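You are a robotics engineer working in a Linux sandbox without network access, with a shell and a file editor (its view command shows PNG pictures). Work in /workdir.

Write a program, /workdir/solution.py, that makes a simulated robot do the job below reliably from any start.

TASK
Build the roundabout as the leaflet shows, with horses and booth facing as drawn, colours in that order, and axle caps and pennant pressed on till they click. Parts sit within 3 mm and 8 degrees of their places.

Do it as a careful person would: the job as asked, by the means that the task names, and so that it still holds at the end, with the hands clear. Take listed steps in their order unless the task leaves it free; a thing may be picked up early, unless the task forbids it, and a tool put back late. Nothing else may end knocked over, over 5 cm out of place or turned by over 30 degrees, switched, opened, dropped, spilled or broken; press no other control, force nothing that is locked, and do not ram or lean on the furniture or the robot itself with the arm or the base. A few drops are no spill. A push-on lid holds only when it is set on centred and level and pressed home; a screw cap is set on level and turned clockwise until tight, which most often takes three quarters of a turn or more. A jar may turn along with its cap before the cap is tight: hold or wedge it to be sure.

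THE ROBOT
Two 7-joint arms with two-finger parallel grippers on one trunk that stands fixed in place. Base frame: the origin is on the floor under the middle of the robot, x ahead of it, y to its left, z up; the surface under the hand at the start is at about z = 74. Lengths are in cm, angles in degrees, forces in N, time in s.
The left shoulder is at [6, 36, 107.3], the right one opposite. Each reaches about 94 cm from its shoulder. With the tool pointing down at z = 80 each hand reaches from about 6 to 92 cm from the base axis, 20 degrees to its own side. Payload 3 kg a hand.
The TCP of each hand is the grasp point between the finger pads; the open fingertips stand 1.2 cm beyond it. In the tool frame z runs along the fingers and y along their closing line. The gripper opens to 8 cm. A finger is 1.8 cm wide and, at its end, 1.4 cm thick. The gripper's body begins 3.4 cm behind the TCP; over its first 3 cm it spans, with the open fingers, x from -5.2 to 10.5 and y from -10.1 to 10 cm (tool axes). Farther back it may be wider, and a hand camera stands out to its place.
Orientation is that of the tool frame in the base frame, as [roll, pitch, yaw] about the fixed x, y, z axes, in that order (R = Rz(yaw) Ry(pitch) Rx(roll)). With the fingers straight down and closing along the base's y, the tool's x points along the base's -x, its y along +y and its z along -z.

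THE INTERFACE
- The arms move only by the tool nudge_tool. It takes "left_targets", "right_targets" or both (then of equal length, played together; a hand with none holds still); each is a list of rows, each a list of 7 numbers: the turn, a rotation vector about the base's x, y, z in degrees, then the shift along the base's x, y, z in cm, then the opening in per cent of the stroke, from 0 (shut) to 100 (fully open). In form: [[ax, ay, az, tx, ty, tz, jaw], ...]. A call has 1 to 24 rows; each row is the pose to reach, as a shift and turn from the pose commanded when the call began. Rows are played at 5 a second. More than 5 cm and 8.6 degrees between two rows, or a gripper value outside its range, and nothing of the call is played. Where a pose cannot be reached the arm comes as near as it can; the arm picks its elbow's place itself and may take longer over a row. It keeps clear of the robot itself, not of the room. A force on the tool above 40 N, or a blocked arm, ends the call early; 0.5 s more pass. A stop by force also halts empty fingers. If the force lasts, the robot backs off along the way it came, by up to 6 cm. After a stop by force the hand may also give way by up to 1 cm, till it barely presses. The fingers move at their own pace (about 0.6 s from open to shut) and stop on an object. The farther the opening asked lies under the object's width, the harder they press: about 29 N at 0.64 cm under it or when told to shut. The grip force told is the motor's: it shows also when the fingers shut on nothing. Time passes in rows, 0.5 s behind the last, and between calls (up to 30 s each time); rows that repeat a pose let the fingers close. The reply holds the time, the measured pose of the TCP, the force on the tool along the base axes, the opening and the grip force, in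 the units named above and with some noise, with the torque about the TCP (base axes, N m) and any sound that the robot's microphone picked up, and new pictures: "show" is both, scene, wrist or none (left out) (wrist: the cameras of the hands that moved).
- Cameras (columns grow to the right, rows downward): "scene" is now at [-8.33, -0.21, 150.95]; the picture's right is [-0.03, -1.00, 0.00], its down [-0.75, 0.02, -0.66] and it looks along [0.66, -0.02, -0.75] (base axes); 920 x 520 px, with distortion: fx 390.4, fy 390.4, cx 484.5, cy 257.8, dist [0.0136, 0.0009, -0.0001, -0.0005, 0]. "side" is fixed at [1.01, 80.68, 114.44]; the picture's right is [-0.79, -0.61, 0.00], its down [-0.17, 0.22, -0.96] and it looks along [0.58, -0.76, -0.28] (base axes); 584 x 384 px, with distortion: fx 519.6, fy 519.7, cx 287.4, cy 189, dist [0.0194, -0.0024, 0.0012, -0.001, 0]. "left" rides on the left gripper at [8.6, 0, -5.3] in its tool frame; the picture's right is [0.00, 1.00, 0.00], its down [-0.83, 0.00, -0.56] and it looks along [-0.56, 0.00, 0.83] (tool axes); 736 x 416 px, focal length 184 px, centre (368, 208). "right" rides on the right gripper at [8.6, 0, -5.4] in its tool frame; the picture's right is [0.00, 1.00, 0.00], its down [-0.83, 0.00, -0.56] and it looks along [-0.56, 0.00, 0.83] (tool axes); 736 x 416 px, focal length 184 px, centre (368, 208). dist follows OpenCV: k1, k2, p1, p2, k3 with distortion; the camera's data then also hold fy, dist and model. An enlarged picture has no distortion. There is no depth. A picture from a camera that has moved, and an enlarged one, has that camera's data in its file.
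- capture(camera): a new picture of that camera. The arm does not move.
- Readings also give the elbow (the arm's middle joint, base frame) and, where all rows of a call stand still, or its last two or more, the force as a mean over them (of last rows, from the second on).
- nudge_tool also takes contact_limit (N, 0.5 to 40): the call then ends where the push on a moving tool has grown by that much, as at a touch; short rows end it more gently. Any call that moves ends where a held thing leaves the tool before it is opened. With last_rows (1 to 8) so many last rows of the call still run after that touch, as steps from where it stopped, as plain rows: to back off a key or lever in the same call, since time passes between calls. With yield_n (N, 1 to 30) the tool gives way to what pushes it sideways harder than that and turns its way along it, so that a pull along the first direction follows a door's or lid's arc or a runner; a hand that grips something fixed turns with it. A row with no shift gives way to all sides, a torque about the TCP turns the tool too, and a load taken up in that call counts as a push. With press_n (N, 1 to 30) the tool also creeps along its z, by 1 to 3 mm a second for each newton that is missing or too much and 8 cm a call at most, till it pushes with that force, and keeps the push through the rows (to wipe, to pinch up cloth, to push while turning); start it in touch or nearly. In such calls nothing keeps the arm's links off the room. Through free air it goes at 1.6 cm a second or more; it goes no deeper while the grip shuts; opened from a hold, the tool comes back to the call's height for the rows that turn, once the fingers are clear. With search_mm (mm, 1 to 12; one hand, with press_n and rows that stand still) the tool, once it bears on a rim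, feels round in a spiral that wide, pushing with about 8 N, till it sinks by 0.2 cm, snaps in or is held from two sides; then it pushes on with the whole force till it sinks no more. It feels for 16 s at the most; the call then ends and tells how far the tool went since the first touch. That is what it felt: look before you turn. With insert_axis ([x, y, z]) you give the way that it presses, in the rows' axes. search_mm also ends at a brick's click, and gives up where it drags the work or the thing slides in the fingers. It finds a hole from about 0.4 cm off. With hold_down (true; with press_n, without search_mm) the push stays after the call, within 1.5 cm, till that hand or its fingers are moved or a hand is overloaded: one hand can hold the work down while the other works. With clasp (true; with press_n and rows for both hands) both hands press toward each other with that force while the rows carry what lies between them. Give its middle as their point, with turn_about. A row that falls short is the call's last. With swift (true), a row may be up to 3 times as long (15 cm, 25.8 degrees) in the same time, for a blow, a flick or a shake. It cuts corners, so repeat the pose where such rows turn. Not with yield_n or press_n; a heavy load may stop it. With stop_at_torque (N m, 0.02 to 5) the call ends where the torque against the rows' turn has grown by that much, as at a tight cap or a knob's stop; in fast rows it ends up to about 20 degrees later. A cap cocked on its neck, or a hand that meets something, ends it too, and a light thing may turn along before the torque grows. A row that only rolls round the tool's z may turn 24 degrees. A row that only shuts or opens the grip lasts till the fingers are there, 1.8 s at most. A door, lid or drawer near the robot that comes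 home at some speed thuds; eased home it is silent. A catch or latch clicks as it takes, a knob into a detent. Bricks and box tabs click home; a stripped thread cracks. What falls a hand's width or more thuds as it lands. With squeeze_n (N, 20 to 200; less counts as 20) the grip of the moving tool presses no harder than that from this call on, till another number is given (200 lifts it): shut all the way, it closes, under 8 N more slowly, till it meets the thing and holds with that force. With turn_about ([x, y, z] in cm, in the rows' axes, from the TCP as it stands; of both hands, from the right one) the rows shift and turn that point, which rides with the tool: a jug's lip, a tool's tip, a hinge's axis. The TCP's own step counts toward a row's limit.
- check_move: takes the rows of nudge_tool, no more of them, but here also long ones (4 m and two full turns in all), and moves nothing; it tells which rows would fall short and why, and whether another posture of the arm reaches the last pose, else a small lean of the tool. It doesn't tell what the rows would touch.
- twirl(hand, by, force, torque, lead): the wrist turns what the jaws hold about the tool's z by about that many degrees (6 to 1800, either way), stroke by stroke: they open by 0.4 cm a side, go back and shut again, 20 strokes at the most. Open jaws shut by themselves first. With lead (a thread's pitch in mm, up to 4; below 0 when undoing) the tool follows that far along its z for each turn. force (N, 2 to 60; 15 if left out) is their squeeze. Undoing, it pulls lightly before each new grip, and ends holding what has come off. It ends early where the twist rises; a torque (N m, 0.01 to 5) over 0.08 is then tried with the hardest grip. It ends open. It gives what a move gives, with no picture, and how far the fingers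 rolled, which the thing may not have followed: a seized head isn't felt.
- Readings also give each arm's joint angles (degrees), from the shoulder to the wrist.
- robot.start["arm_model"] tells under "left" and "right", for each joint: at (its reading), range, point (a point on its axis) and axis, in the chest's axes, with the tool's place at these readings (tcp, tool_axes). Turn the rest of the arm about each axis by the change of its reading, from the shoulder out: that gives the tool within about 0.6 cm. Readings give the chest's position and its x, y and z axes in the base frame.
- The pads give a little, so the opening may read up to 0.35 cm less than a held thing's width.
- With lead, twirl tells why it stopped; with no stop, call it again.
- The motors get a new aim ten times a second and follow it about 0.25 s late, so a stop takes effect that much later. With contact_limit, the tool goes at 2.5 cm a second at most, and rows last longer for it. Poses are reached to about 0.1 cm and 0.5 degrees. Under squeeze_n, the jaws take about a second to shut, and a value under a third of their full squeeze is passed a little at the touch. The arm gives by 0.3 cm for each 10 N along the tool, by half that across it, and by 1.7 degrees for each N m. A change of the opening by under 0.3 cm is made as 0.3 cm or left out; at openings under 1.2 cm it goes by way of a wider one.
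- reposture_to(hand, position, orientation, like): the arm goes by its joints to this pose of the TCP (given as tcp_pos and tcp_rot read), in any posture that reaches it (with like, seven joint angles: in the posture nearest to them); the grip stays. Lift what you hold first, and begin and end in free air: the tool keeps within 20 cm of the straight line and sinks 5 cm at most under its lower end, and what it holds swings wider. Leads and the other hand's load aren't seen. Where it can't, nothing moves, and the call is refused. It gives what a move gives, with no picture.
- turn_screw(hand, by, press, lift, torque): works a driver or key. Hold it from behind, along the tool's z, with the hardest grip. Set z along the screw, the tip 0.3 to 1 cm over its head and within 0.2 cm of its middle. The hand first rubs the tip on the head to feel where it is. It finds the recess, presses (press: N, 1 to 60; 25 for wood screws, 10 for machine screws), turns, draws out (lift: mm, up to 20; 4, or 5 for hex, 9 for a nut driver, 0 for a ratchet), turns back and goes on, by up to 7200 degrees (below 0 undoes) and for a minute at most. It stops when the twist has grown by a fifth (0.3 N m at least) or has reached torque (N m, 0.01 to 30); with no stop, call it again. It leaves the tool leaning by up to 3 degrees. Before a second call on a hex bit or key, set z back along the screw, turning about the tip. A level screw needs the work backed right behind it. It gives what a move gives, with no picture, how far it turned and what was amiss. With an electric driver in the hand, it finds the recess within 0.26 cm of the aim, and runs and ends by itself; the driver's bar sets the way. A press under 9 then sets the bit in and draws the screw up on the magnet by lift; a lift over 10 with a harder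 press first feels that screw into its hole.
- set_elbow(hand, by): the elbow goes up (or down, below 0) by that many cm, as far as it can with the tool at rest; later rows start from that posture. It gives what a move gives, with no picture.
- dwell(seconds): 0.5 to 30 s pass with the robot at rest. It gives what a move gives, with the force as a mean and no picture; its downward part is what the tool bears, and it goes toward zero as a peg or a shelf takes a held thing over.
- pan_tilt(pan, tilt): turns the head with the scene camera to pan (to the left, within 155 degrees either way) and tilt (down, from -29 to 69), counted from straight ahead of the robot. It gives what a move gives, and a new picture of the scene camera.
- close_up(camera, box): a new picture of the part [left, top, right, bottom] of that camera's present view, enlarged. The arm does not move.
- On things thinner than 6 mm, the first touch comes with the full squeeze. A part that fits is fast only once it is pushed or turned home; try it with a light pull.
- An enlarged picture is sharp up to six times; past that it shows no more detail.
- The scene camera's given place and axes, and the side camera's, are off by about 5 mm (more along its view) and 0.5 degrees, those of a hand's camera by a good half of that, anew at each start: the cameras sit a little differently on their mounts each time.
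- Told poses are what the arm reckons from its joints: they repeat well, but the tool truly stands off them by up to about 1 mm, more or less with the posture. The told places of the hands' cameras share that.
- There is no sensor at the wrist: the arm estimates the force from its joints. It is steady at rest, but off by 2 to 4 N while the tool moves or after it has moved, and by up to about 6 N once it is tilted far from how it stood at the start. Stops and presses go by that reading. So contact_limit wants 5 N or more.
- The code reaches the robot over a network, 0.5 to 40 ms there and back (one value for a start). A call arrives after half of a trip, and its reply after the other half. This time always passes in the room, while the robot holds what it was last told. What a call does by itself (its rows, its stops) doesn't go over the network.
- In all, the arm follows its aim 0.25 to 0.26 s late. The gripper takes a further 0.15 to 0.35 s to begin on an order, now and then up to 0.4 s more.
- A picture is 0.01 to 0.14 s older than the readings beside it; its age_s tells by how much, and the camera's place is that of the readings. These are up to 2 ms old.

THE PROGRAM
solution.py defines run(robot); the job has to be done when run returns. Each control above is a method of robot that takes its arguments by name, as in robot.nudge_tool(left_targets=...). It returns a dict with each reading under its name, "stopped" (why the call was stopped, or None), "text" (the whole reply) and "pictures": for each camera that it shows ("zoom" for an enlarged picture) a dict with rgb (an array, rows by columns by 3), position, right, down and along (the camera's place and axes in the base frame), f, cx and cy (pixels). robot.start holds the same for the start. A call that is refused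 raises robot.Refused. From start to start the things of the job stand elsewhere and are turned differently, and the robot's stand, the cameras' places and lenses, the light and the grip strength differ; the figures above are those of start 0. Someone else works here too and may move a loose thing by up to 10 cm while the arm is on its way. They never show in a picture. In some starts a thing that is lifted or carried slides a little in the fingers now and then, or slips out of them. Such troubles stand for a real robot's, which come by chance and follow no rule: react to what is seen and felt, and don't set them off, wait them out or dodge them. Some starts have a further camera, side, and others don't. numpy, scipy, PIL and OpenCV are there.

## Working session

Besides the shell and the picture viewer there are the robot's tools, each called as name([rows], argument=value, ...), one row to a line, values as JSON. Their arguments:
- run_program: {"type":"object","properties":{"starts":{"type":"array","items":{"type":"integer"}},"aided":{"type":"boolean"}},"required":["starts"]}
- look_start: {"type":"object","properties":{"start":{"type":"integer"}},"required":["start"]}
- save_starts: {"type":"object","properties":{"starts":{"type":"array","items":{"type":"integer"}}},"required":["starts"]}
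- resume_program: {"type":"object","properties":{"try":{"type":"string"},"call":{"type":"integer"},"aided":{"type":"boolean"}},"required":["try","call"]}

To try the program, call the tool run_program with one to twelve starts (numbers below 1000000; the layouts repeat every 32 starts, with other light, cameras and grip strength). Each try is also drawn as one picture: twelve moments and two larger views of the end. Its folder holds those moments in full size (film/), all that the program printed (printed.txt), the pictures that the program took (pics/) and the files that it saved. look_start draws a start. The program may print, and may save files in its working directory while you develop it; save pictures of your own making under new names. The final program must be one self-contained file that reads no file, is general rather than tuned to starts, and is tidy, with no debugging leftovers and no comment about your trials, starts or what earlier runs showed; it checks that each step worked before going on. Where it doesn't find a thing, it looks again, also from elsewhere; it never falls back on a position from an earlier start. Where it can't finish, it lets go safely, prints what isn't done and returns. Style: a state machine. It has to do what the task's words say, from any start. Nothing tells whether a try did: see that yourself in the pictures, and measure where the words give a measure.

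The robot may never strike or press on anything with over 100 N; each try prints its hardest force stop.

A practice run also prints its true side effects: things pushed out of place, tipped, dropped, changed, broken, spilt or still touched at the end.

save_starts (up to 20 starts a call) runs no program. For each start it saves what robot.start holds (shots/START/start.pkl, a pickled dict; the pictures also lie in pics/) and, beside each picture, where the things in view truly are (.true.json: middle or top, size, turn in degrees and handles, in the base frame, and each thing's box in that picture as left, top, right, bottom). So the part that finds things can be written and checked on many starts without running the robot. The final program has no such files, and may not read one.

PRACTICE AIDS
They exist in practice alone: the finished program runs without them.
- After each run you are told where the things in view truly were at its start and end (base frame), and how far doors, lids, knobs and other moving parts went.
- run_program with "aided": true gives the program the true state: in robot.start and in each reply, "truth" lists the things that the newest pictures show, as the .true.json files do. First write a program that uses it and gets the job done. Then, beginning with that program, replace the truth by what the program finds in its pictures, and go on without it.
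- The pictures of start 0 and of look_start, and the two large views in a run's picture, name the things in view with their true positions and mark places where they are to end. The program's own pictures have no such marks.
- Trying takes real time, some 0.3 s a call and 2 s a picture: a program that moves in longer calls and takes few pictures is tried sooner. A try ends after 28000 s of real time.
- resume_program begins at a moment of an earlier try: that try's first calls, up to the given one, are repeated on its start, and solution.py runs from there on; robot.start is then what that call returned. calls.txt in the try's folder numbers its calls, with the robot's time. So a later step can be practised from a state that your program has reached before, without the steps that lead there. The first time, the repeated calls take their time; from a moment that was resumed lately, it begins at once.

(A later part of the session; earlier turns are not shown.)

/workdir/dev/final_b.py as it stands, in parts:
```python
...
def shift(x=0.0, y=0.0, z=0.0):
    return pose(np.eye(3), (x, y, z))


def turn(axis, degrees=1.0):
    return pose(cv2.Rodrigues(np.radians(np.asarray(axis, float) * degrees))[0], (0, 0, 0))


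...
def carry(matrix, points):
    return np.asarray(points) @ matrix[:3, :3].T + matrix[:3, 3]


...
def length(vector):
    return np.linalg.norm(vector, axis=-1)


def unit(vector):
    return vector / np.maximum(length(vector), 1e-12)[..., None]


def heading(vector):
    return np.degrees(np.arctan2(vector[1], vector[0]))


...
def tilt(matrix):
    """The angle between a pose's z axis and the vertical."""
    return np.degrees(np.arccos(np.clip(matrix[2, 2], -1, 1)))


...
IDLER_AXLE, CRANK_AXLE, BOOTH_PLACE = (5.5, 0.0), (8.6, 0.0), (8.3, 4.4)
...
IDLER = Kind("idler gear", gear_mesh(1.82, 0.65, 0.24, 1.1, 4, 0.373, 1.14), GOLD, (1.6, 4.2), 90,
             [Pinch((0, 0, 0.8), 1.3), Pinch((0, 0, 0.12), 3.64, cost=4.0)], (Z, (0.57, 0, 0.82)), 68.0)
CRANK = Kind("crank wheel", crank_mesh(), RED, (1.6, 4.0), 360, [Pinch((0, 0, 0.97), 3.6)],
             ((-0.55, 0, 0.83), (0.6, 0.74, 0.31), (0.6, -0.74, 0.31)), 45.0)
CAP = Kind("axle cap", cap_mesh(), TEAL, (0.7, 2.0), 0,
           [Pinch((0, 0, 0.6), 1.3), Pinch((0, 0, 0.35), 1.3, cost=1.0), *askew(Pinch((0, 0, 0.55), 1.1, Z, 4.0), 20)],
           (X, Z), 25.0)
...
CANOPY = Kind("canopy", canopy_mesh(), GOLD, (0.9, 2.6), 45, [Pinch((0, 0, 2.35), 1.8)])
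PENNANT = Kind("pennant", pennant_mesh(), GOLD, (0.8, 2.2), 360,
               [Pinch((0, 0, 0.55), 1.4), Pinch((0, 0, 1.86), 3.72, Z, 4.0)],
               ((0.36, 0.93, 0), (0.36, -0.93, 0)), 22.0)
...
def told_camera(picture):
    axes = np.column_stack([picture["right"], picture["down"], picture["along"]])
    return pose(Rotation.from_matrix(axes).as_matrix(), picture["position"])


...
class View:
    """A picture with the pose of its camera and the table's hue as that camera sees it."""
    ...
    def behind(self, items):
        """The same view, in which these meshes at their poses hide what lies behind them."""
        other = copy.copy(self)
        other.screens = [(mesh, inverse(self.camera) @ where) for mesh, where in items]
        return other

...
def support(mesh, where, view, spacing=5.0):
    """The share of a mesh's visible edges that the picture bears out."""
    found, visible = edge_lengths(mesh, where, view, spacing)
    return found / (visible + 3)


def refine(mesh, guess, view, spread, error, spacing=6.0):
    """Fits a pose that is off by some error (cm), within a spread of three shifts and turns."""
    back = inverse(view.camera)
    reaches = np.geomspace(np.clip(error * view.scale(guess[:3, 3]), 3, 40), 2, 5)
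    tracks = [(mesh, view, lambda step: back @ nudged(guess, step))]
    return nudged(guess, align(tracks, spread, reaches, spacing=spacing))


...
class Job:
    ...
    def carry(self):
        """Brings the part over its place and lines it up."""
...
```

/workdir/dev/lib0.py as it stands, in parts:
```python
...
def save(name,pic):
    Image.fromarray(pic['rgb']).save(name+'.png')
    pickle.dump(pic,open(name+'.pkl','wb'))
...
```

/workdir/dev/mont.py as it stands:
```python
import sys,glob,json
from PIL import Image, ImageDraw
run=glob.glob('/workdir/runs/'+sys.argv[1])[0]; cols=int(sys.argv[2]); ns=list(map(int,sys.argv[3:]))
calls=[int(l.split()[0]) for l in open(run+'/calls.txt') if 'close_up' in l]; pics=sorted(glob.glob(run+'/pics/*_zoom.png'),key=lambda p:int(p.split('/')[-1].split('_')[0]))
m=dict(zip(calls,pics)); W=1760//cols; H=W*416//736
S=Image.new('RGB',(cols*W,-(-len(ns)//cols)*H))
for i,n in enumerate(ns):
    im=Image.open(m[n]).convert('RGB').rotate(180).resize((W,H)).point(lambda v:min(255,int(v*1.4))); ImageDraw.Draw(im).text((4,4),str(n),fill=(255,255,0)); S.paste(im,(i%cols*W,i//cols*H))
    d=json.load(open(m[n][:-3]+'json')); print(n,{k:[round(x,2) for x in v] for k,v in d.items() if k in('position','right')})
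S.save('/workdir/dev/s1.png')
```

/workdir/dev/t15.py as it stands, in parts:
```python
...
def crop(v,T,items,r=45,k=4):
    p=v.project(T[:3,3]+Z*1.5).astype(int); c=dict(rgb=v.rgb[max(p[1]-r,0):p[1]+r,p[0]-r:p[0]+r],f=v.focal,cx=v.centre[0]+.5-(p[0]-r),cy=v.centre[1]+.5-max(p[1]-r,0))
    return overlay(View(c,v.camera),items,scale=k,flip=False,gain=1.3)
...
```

```bash
cd /workdir/dev; cmp ../solution.py ../runs/045_start51143/solution.py && echo same; cp ../solution.py final_b.py; cat env.py; cat ../runs/045_start51143/pics/$(ls ../runs/045_start51143/pics | grep zoom.json | sort -n | tail -1); sed -n 520,760p ../solution.py
```

```text
same
import glob as _g
for _f in sorted(_g.glob('/workdir/dev/src/[a-x]_*.py'))+['/workdir/dev/dbg.py']:
    exec(compile(open(_f).read(),_f,'exec'))
{"position": [65.55, 0.66, 98.52], "right": [-0.8702, 0.4927, 0.0007], "down": [0.4078, 0.7194, 0.5623], "along": [0.2765, 0.4896, -0.827], "f": 777.2, "cx": 389.1, "cy": 51.5, "age_s": 0.017}            likeness[colour] = 1 / (1 + (dot(miss, miss) / width ** 2) ** 2)
        return likeness

    def features(self):
        """The colours, and after them how clear an edge there is across each direction, in 255ths."""
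        gradients = [cv2.Sobel(self.shades, -1, *order, scale=1 / 8) for order in ((1, 0), (0, 1))]
        squares = [dot(one, other) for one, other in itertools.combinations_with_replacement(gradients, 2)]
        del gradients

        def slope(degrees):
            x, y = np.float32(polar(1, degrees))
            return np.sqrt(np.abs(x * x * squares[0] + 2 * x * y * squares[1] + y * y * squares[2]))

        def edge(degrees):
            across = slope(degrees)
            return cv2.GaussianBlur(np.maximum(across - slope(degrees + 90), 0) / (across + EDGE_SLOPE), (0, 0), 0.7)

        layers = itertools.chain(self.colours, map(edge, np.arange(DIRECTIONS) * 180 / DIRECTIONS))
        return [cv2.convertScaleAbs(np.float32(layer), alpha=255) for layer in layers]

    def scale(self, point):
        """Pixels to the centimetre at a point."""
        return self.focal / max(carry(inverse(self.camera), point)[2], 1.0)

    def reduced(self, factor):
        """The same view with fewer pixels."""
        divisor = int(1 / factor + 0.35)
        if divisor < 2:
            return self
        if divisor not in self.smaller:
            rgb = cv2.resize(self.rgb, None, fx=1 / divisor, fy=1 / divisor, interpolation=cv2.INTER_AREA)
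            cx, cy = (self.centre + 0.5) / divisor
            self.smaller[divisor] = View(dict(rgb=rgb, f=self.focal / divisor, cx=cx, cy=cy), None, self.table_hue)
        small = self.smaller[divisor]
        small.camera, small.screens = self.camera, self.screens
        return small

    def pixels(self, local):
        return self.centre + self.focal * local[..., :2] / np.maximum(local[..., 2:], 1e-3)

    def project(self, points):
        return self.pixels(carry(inverse(self.camera), points))

    def rays(self, pixels):
        flat = (np.asarray(pixels, float) - self.centre) / self.focal
        return np.concatenate([flat, np.ones_like(flat[..., :1])], axis=-1)

    def on_level(self, pixels, height):
        """Where the rays through these pixels meet a level plane."""
        rays = self.rays(pixels) @ self.camera[:3, :3].T
        return self.camera[:3, 3] + rays * (height - self.camera[2, 3]) / rays[..., 2:]

    def shows(self, pixels, margin=0.0):
        return ((pixels >= margin) & (pixels <= self.size - 1 - margin)).all(-1)

    def behind(self, items):
        """The same view, in which these meshes at their poses hide what lies behind them."""
        other = copy.copy(self)
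        other.screens = [(mesh, inverse(self.camera) @ where) for mesh, where in items]
        return other

    def triangles(self, mesh, local):
        """The triangles of a mesh in the camera's frame, and after them those that may hide it."""
        middle, triangles = carry(local, mesh.middle), [carry(local, mesh.triangles)]
        for screen, where in self.screens:
            other = carry(where, screen.middle)
            widths = np.arcsin(np.minimum((mesh.radius / length(middle), screen.radius / length(other)), 1))
            if np.arccos(np.clip(unit(middle) @ unit(other), -1, 1)) < widths.sum():
                triangles.append(carry(where, screen.triangles))
        return np.concatenate(triangles)


def sample(image, pixels):
    pixels = pixels.astype(np.float32)
    return cv2.remap(image, pixels[..., 0], pixels[..., 1], cv2.INTER_LINEAR,
                     borderMode=cv2.BORDER_REPLICATE)


@dataclass
class Contour:
    """Points on the visible edges of a mesh, and where the picture has an edge next to each."""
    edge: np.ndarray
    fraction: np.ndarray
    points: np.ndarray
    pixels: np.ndarray
    across: np.ndarray
    weight: np.ndarray
    offset: np.ndarray = None
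    strength: np.ndarray = None


def contour(mesh, local, view, spacing=6.0):
    """The visible edges of a mesh whose pose is given in the camera's frame."""
    eye = inverse(local)[:3, 3]
    first, second = (((eye - mesh.starts) * normals).sum(1) > 0 for normals in mesh.normals)
    edges = np.flatnonzero((first != second) | (mesh.sharp & first))
    spans = view.pixels(carry(local, mesh.ends[edges])) - view.pixels(carry(local, mesh.starts[edges]))
    shares = np.minimum(length(spans) / spacing, 80)
    counts = np.where(shares > 0.15, np.ceil(shares), 0).astype(int)
    index = np.repeat(np.arange(len(edges)), counts)
    fraction = (np.arange(len(index)) - (np.cumsum(counts) - counts)[index] + 0.5) / counts[index]
    edge = edges[index]
    points = mesh.starts[edge] + (mesh.ends[edge] - mesh.starts[edge]) * fraction[:, None]
    rays = carry(local, points)
    pixels = view.pixels(rays)
    seen = np.flatnonzero(view.shows(pixels, 3) & (rays[:, 2] > 1))
    depth, _ = cast(view.triangles(mesh, local), rays[seen])
    seen = seen[(1 - depth) * length(rays[seen]) < 0.04]
    across = unit(spans[index] @ np.array([[0.0, 1.0], [-1.0, 0.0]]))
    weight = shares[index] / counts[index]
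    return Contour(edge[seen], fraction[seen], points[seen], pixels[seen], across[seen], weight[seen])


def find_edges(line, view, reach):
    """Looks across the contour, so many pixels either way, for the nearest clear edge."""
    if not len(line.points):
        line.offset = line.strength = np.zeros(0)
        return line
    steps = np.arange(-np.ceil(reach) - 3, np.ceil(reach) + 4)
    along = line.across @ np.array([[0.0, 1.0], [-1.0, 0.0]])
    track = line.pixels[:, None] + line.across[:, None] * steps[:, None]
    profile = sum(sample(view.shades, track + side * along[:, None]) for side in (-1.5, 0, 1.5)) / 3
    slope = length(profile[:, 2:] - profile[:, :-2]) / 2
    before, here, after = slope[:, :-2], slope[:, 1:-1], slope[:, 2:]
    steps = steps[2:-2]
    clear = here / (here + EDGE_SLOPE)
    merit = clear * (here >= before) * (here >= after) * np.exp(-0.5 * (steps / reach) ** 2)
    rows, best = np.arange(len(merit)), merit.argmax(1)
    before, here, after = before[rows, best], here[rows, best], after[rows, best]
    line.offset = steps[best] + np.clip((after - before) / (2 * (2 * here - before - after) + 1e-9), -1, 1)
    line.strength = np.clip((here / EDGE_SLOPE - 0.25) * 2, 0, 1) * (merit[rows, best] > 0)
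    return line


def align(tracks, spread, reaches, start=None, spacing=6.0):
    """Finds the parameters that lay meshes on the edges of their pictures.

    A track is (mesh, view, place), where place(parameters) is the mesh's pose in the view's
    camera frame. The parameters are expected within their spread of zero."""
    spread = np.asarray(spread, float)
    values = np.zeros(len(spread)) if start is None else np.array(start, float)
    free = np.flatnonzero(spread > 0)
    for reach in reaches:
        lines = [find_edges(contour(mesh, place(values), view, spacing), view, reach)
                 for mesh, view, place in tracks]

        def misses(trial):
            return np.concatenate([
                ((view.pixels(carry(place(trial), line.points)) - line.pixels) * line.across).sum(1)
                - line.offset for (_, view, place), line in zip(tracks, lines)])

        miss = misses(values)
        probes = np.diag(spread * 1e-3)[free]
        slopes = np.column_stack([(misses(values + probe) - miss) * 1e3 for probe in probes])
        trust = np.concatenate([line.weight * line.strength for line in lines]) * EDGE_TRUST
        step = np.zeros(len(free))
        for scale in np.geomspace(reach, max(reach / 4, 0.7), 6):
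            weight = trust / (1 + ((miss + slopes @ step) / scale) ** 2) ** 2
            step = np.linalg.solve((slopes.T * weight) @ slopes + np.eye(len(free)),
                                   -(slopes.T * weight) @ miss - values[free] / spread[free])
        values[free] += step * spread[free]
    return values


def edge_lengths(mesh, where, view, spacing):
    """How much of a mesh's edges the picture bears out and how much is in sight, in spacings."""
    line = find_edges(contour(mesh, inverse(view.camera) @ where, view, spacing), view, 2.0)
    close = np.exp(-0.5 * (line.offset / 1.3) ** 2)
    return (line.weight * line.strength * close).sum(), line.weight.sum()


def support(mesh, where, view, spacing=5.0):
    """The share of a mesh's visible edges that the picture bears out."""
    found, visible = edge_lengths(mesh, where, view, spacing)
    return found / (visible + 3)


def refine(mesh, guess, view, spread, error, spacing=6.0):
    """Fits a pose that is off by some error (cm), within a spread of three shifts and turns."""
    back = inverse(view.camera)
    reaches = np.geomspace(np.clip(error * view.scale(guess[:3, 3]), 3, 40), 2, 5)
    tracks = [(mesh, view, lambda step: back @ nudged(guess, step))]
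    return nudged(guess, align(tracks, spread, reaches, spacing=spacing))


def surface(mesh, local, view, count=250):
    """Pixels spread over the visible surface of a mesh, and the colours that they should have."""
    corners = view.pixels(carry(local, mesh.vertices))
    low, high = np.clip(corners.min(0), 0, view.size - 1), np.clip(corners.max(0), 0, view.size - 1)
    step = max(np.sqrt(np.prod(high - low) / count), 1.0)
    pixels = np.stack(np.meshgrid(*(np.arange(a + step / 2, b, step) for a, b in zip(low, high))), -1)
    pixels = pixels.reshape(-1, 2)
    _, which = cast(view.triangles(mesh, local), view.rays(pixels))
    own = (which >= 0) & (which < len(mesh.triangles))
    return pixels[own], mesh.colours[which[own]]


def colour_match(mesh, where, view):
    """The share of a mesh's visible surface that has the right colour in the picture."""
    pixels, colours = surface(mesh, inverse(view.camera) @ where, view)
    columns, rows = np.round(pixels).astype(int).T
    return view.colours[colours, rows, columns].sum(dtype=float) / (len(colours) + 2)


def search(mesh, guess, view, reach):
    """Slides a mesh level over the picture by up to a reach (cm): the best score and its pose."""
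    local = inverse(view.camera) @ guess
    line = contour(mesh, local, view, 3.0)
    pixels, colours = surface(mesh, local, view)
    directions = np.round(np.radians(heading(line.across.T)) / np.pi * DIRECTIONS).astype(int)
    channels = np.concatenate([colours, len(HUES) + directions % DIRECTIONS])
    weights = np.concatenate([np.full(len(colours), 0.4 / (len(colours) + 2)),
                              line.weight / (line.weight.sum() + 3)])
    spots = np.round(np.concatenate([pixels, line.pixels])).astype(int)
    middle = carry(guess, mesh.middle)
    span = int(np.ceil(reach * view.scale(middle)))
    scores = np.zeros((2 * span + 1, 2 * span + 1), np.float32)
    for channel, weight, (x, y) in zip(channels, np.float32(weights / 255), spots):
        left, top = max(x - span, 0), max(y - span, 0)
        window = view.features[channel][top:y + span + 1, left:x + span + 1]
        left, top = left - x + span, top - y + span
        scores[top:top + window.shape[0], left:left + window.shape[1]] += weight * window
    best = np.array(np.unravel_index(scores.argmax(), scores.shape))[::-1] - span
    return scores.max(), shift(*(view.on_level(view.project(middle) + best, middle[2]) - middle)) @ guess


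HEAD_PANS, HEAD_TILT = (0, -6, 6), 45


def scene_view(robot, attempt):
    """The table as the head sees it, put together from enlarged pictures. The head is turned
    another way for each attempt."""
    wide = robot.pan_tilt(pan=HEAD_PANS[attempt % len(HEAD_PANS)], tilt=HEAD_TILT)["pictures"]["scene"]
    camera, zoom = told_camera(wide), 3.6
    whole = View(wide, camera)
    corners = whole.project([(x, y, TABLE_HEIGHT) for x in (24, 104) for y in (-62, 54)])
    low, high = np.maximum(corners.min(0), 0), np.minimum(corners.max(0), whole.size)
    centre = (whole.centre - low) * zoom
    size = ((high - low) * zoom).astype(int)
    rgb, tile = np.zeros((size[1], size[0], 3), np.uint8), whole.size / zoom
```

```bash
cd /workdir/dev; cat > verify.py <<'E'
"""Independent look at the parts that the truth leaves out: verify.py RUN:x,y ..."""
import sys, glob, json
sys.path.insert(0,'/workdir')
from final_b import *
from PIL import Image, ImageDraw
tiles=[]
def load(p):
    d=json.load(open(p[:-3]+'json')); d['rgb']=np.array(Image.open(p).convert('RGB')); return View(d,told_camera(d))
for arg in sys.argv[1:]:
    name,xy=arg.split(':'); run=glob.glob('/workdir/runs/*_start'+name)[-1]
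    base=shift(*map(float,xy.split(',')),76)@turn(Z,-90)
    pics=sorted(glob.glob(run+'/pics/*_zoom.png'),key=lambda p:int(p.split('/')[-1].split('_')[0]))
    v=load(pics[-1])
    best=max(((support(CANOPY.mesh,w,v,5),k,w) for k,w in enumerate(refine(CANOPY.mesh,base@shift(z=9.6)@turn(Z,a),v.behind([(PENNANT.mesh,base@shift(z=12.25))]),(.3,.3,.3,.6,.6,8),0.5) for a in (0,11,22,33))))
    can=best[2]
    top=shift(*carry(can,(0,0,2.65)))@turn(Z,-90)
    s,_,pen=max((support(PENNANT.mesh,w,v,5),k,w) for k,w in enumerate(refine(PENNANT.mesh,top@turn(Z,a),v,(.05,.05,.2,1,1,15),0.3) for a in (-20,0,20)))
    out=f"{name:>7} pennant over canopy hub {np.round((pen-top)[:3,3],2)} yaw {heading(pen[:,0]):.1f} tilt {tilt(pen):.1f} fit {s:.2f}"
    for axle in (IDLER_AXLE,CRANK_AXLE):
        seat=base@shift(*axle,1.92); mid=carry(seat,(0,0,.55)); found=None
        for p in pics:
            d=json.load(open(p[:-3]+'json'))
            if length(np.array(d['position'])-mid)>25: continue
            ray=np.array([(368-d['cx'])/d['f'],(208-d['cy'])/d['f'],1])@np.array([d['right'],d['down'],d['along']])
            if length(np.cross(unit(ray),mid-d['position']))<0.55 and d['f']>600: found=p
        if not found: out+=' | cap: no picture'; continue
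        v=load(found)
        kind=IDLER if axle==IDLER_AXLE else CRANK
        wheel=max((support(kind.mesh,w,v.behind([(CAP.mesh,seat)]),5),k,w) for k,w in enumerate(refine(kind.mesh,base@shift(*axle,.8)@turn(Z,a),v.behind([(CAP.mesh,seat)]),(.3,.3,.1,.5,.5,8),0.5) for a in ((0,30,60) if kind is IDLER else (0,))))[2]
        want=shift(*carry(wheel,(0,0,1.12)))
        cap=refine(CAP.mesh,want,v,(.03,.03,.3,1,1,0),0.3)
        out+=f" | cap dz {cap[2,3]-want[2,3]:+.2f} fit {support(CAP.mesh,cap,v,5):.2f}"
        im=Image.open(found).convert('RGB').rotate(180).crop((160,0,576,416)).resize((290,290)).point(lambda v:min(255,int(v*1.4))); ImageDraw.Draw(im).text((4,4),name+' '+kind.name,fill=(255,255,0)); tiles.append(im)
    print(out,flush=True)
S=Image.new('RGB',(6*290,-(-len(tiles)//6)*290))
for i,t in enumerate(tiles): S.paste(t,(i%6*290,i//6*290))
S.save('s1.png')
E
python verify.py 246382:64.7,8 180584:64.7,8 261408:64.7,8 856848:69.7,3 557862:69.7,3 904959:64.7,8 716501:64.7,3 474210:69.7,3 395621:69.7,3 109967:64.7,8 51143:69.7,8
```

```text
 246382 pennant over canopy hub [0.02 0.01 0.11] yaw -90.2 tilt 0.2 fit 0.76 | cap dz +0.02 fit 0.31 | cap dz +0.02 fit 0.72
 180584 pennant over canopy hub [-0.03 -0.02  0.13] yaw -92.7 tilt 0.6 fit 0.76 | cap dz +0.09 fit 0.81 | cap dz +0.00 fit 0.76
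 261408 pennant over canopy hub [-0.    0.    0.13] yaw -83.6 tilt 0.2 fit 0.75 | cap dz +0.07 fit 0.81 | cap dz -0.00 fit 0.64
 856848 pennant over canopy hub [ 0.01 -0.    0.13] yaw -91.2 tilt 0.3 fit 0.76 | cap: no picture | cap dz +0.06 fit 0.94
 557862 pennant over canopy hub [0.01 0.01 0.13] yaw -94.5 tilt 0.2 fit 0.79 | cap dz +0.13 fit 0.46 | cap dz +0.02 fit 0.85
 904959 pennant over canopy hub [ 0.01 -0.01  0.17] yaw -90.3 tilt 0.2 fit 0.80 | cap dz +0.04 fit 0.79 | cap dz -0.01 fit 0.92
 716501 pennant over canopy hub [-0.03 -0.01  0.15] yaw -89.3 tilt 0.2 fit 0.80 | cap dz +0.28 fit 0.50 | cap dz +0.04 fit 0.93
 474210 pennant over canopy hub [0.03 0.01 0.14] yaw -90.4 tilt 0.1 fit 0.79 | cap dz +0.13 fit 0.42 | cap dz -0.00 fit 0.69
 395621 pennant over canopy hub [ 0.02 -0.    0.11] yaw -89.0 tilt 0.2 fit 0.78 | cap dz +0.15 fit 0.81 | cap dz -0.00 fit 0.63
 109967 pennant over canopy hub [-0.02 -0.01  0.12] yaw -88.2 tilt 0.2 fit 0.77 | cap dz +0.07 fit 0.88 | cap dz +0.04 fit 0.94
  51143 pennant over canopy hub [-0.02  0.01  0.12] yaw -68.3 tilt 0.3 fit 0.70 | cap dz -0.03 fit 0.32 | cap dz +0.10 fit 0.91
```

View /workdir/dev/s1.png

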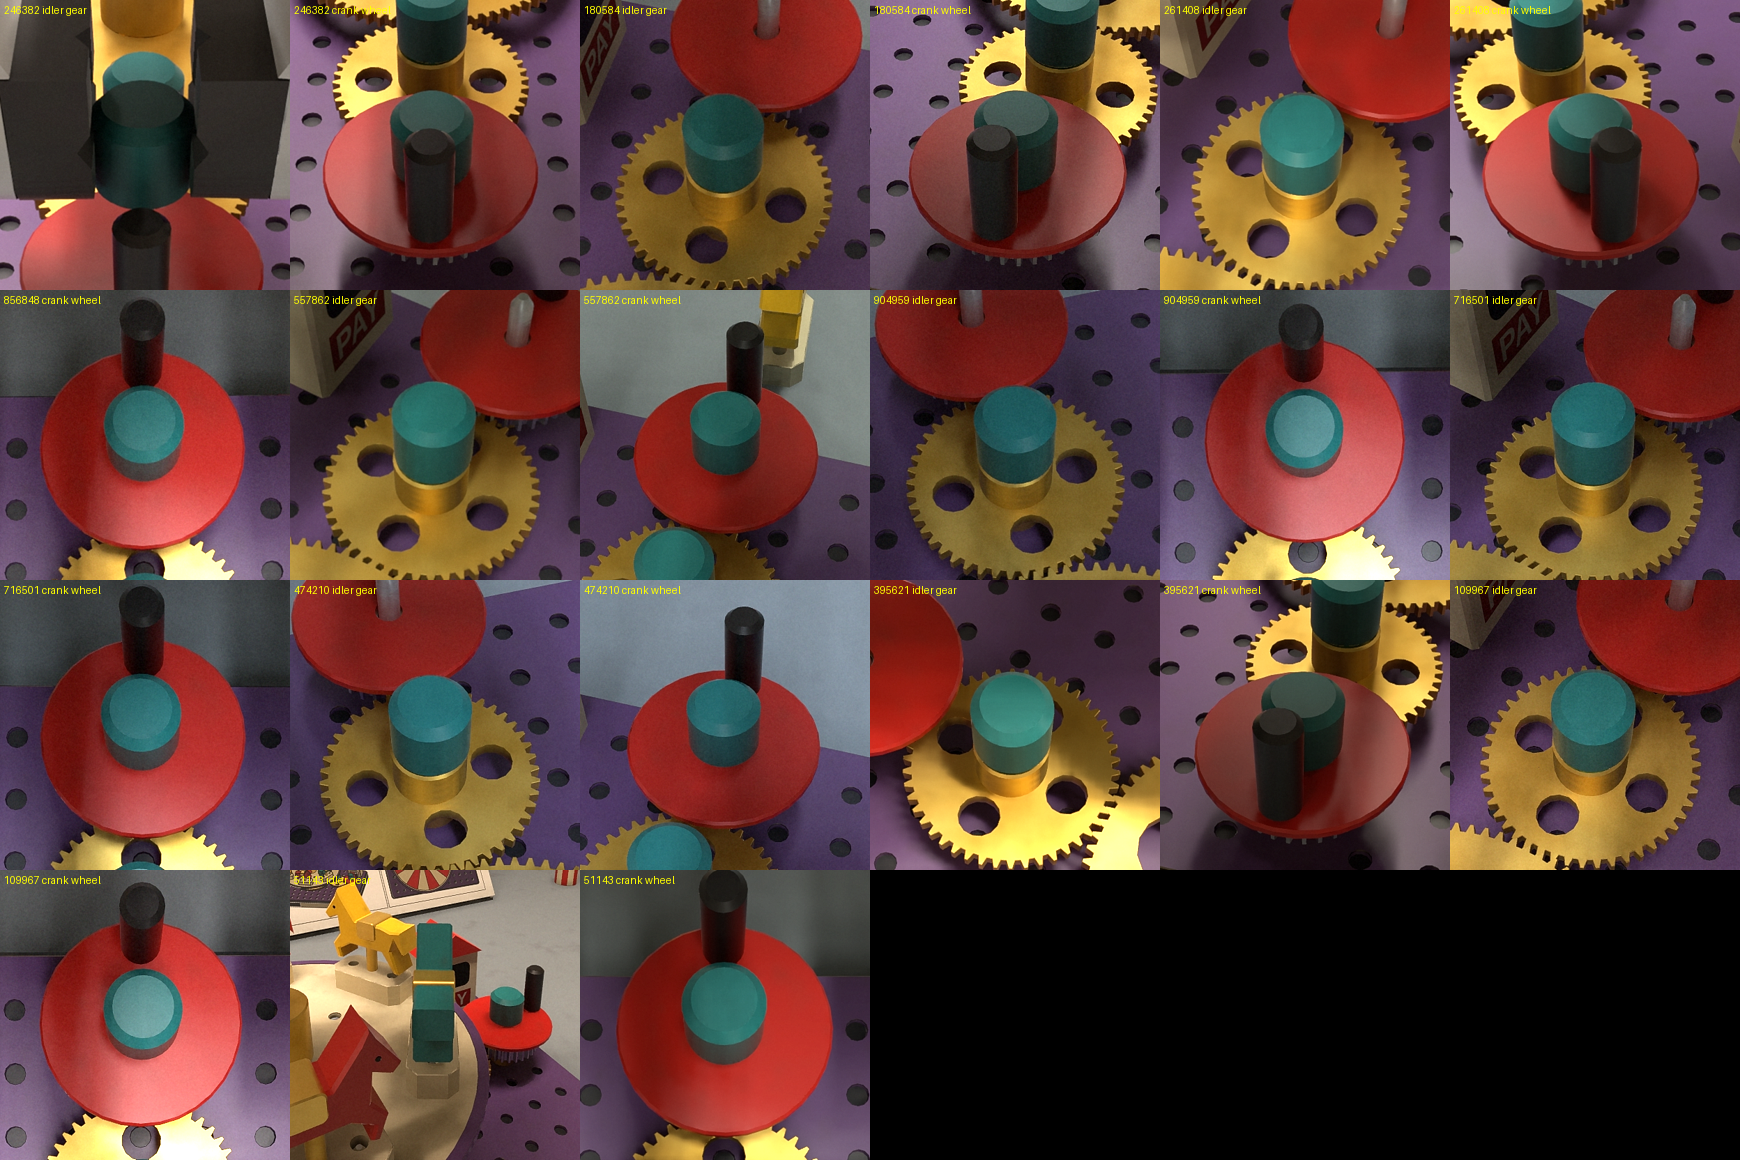

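```bash
cd /workdir/dev; tail -42 ../runs/045_start51143/calls.txt | awk '{printf "%s:%s ",$1,$4}'; echo; python mont.py 045_start51143 3 $(grep close_up ../runs/045_start51143/calls.txt | tail -9 | cut -d' ' -f1)
```

```text
526:reposture_to 527:nudge_tool 528:check_move 529:close_up 530:close_up 531:nudge_tool 532:nudge_tool 533:nudge_tool 534:nudge_tool 535:nudge_tool 536:nudge_tool 537:nudge_tool 538:nudge_tool 539:close_up 540:nudge_tool 541:reposture_to 542:reposture_to 543:nudge_tool 544:nudge_tool 545:check_move 546:close_up 547:nudge_tool 548:nudge_tool 549:nudge_tool 550:nudge_tool 551:close_up 552:nudge_tool 553:reposture_to 554:nudge_tool 555:check_move 556:close_up 557:close_up 558:nudge_tool 559:nudge_tool 560:nudge_tool 561:nudge_tool 562:nudge_tool 563:nudge_tool 564:nudge_tool 565:close_up 566:nudge_tool 567:reposture_to 
524 {'position': [92.14, -40.76, 85.99], 'right': [-0.44, -0.9, 0.0]}
529 {'position': [73.65, 1.56, 99.42], 'right': [-0.86, -0.51, 0.0]}
530 {'position': [73.65, 1.57, 99.45], 'right': [-0.86, -0.51, 0.0]}
539 {'position': [73.63, 1.58, 98.21], 'right': [-0.86, -0.51, 0.0]}
546 {'position': [38.02, -16.91, 82.82], 'right': [0.6, 0.8, 0.0]}
551 {'position': [40.78, -14.24, 82.73], 'right': [0.88, 0.47, -0.0]}
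556 {'position': [65.46, 0.67, 96.25], 'right': [-0.87, 0.5, -0.01]}
557 {'position': [65.46, 0.67, 96.26], 'right': [-0.87, 0.5, -0.01]}
565 {'position': [65.55, 0.66, 98.52], 'right': [-0.87, 0.49, 0.0]}
```

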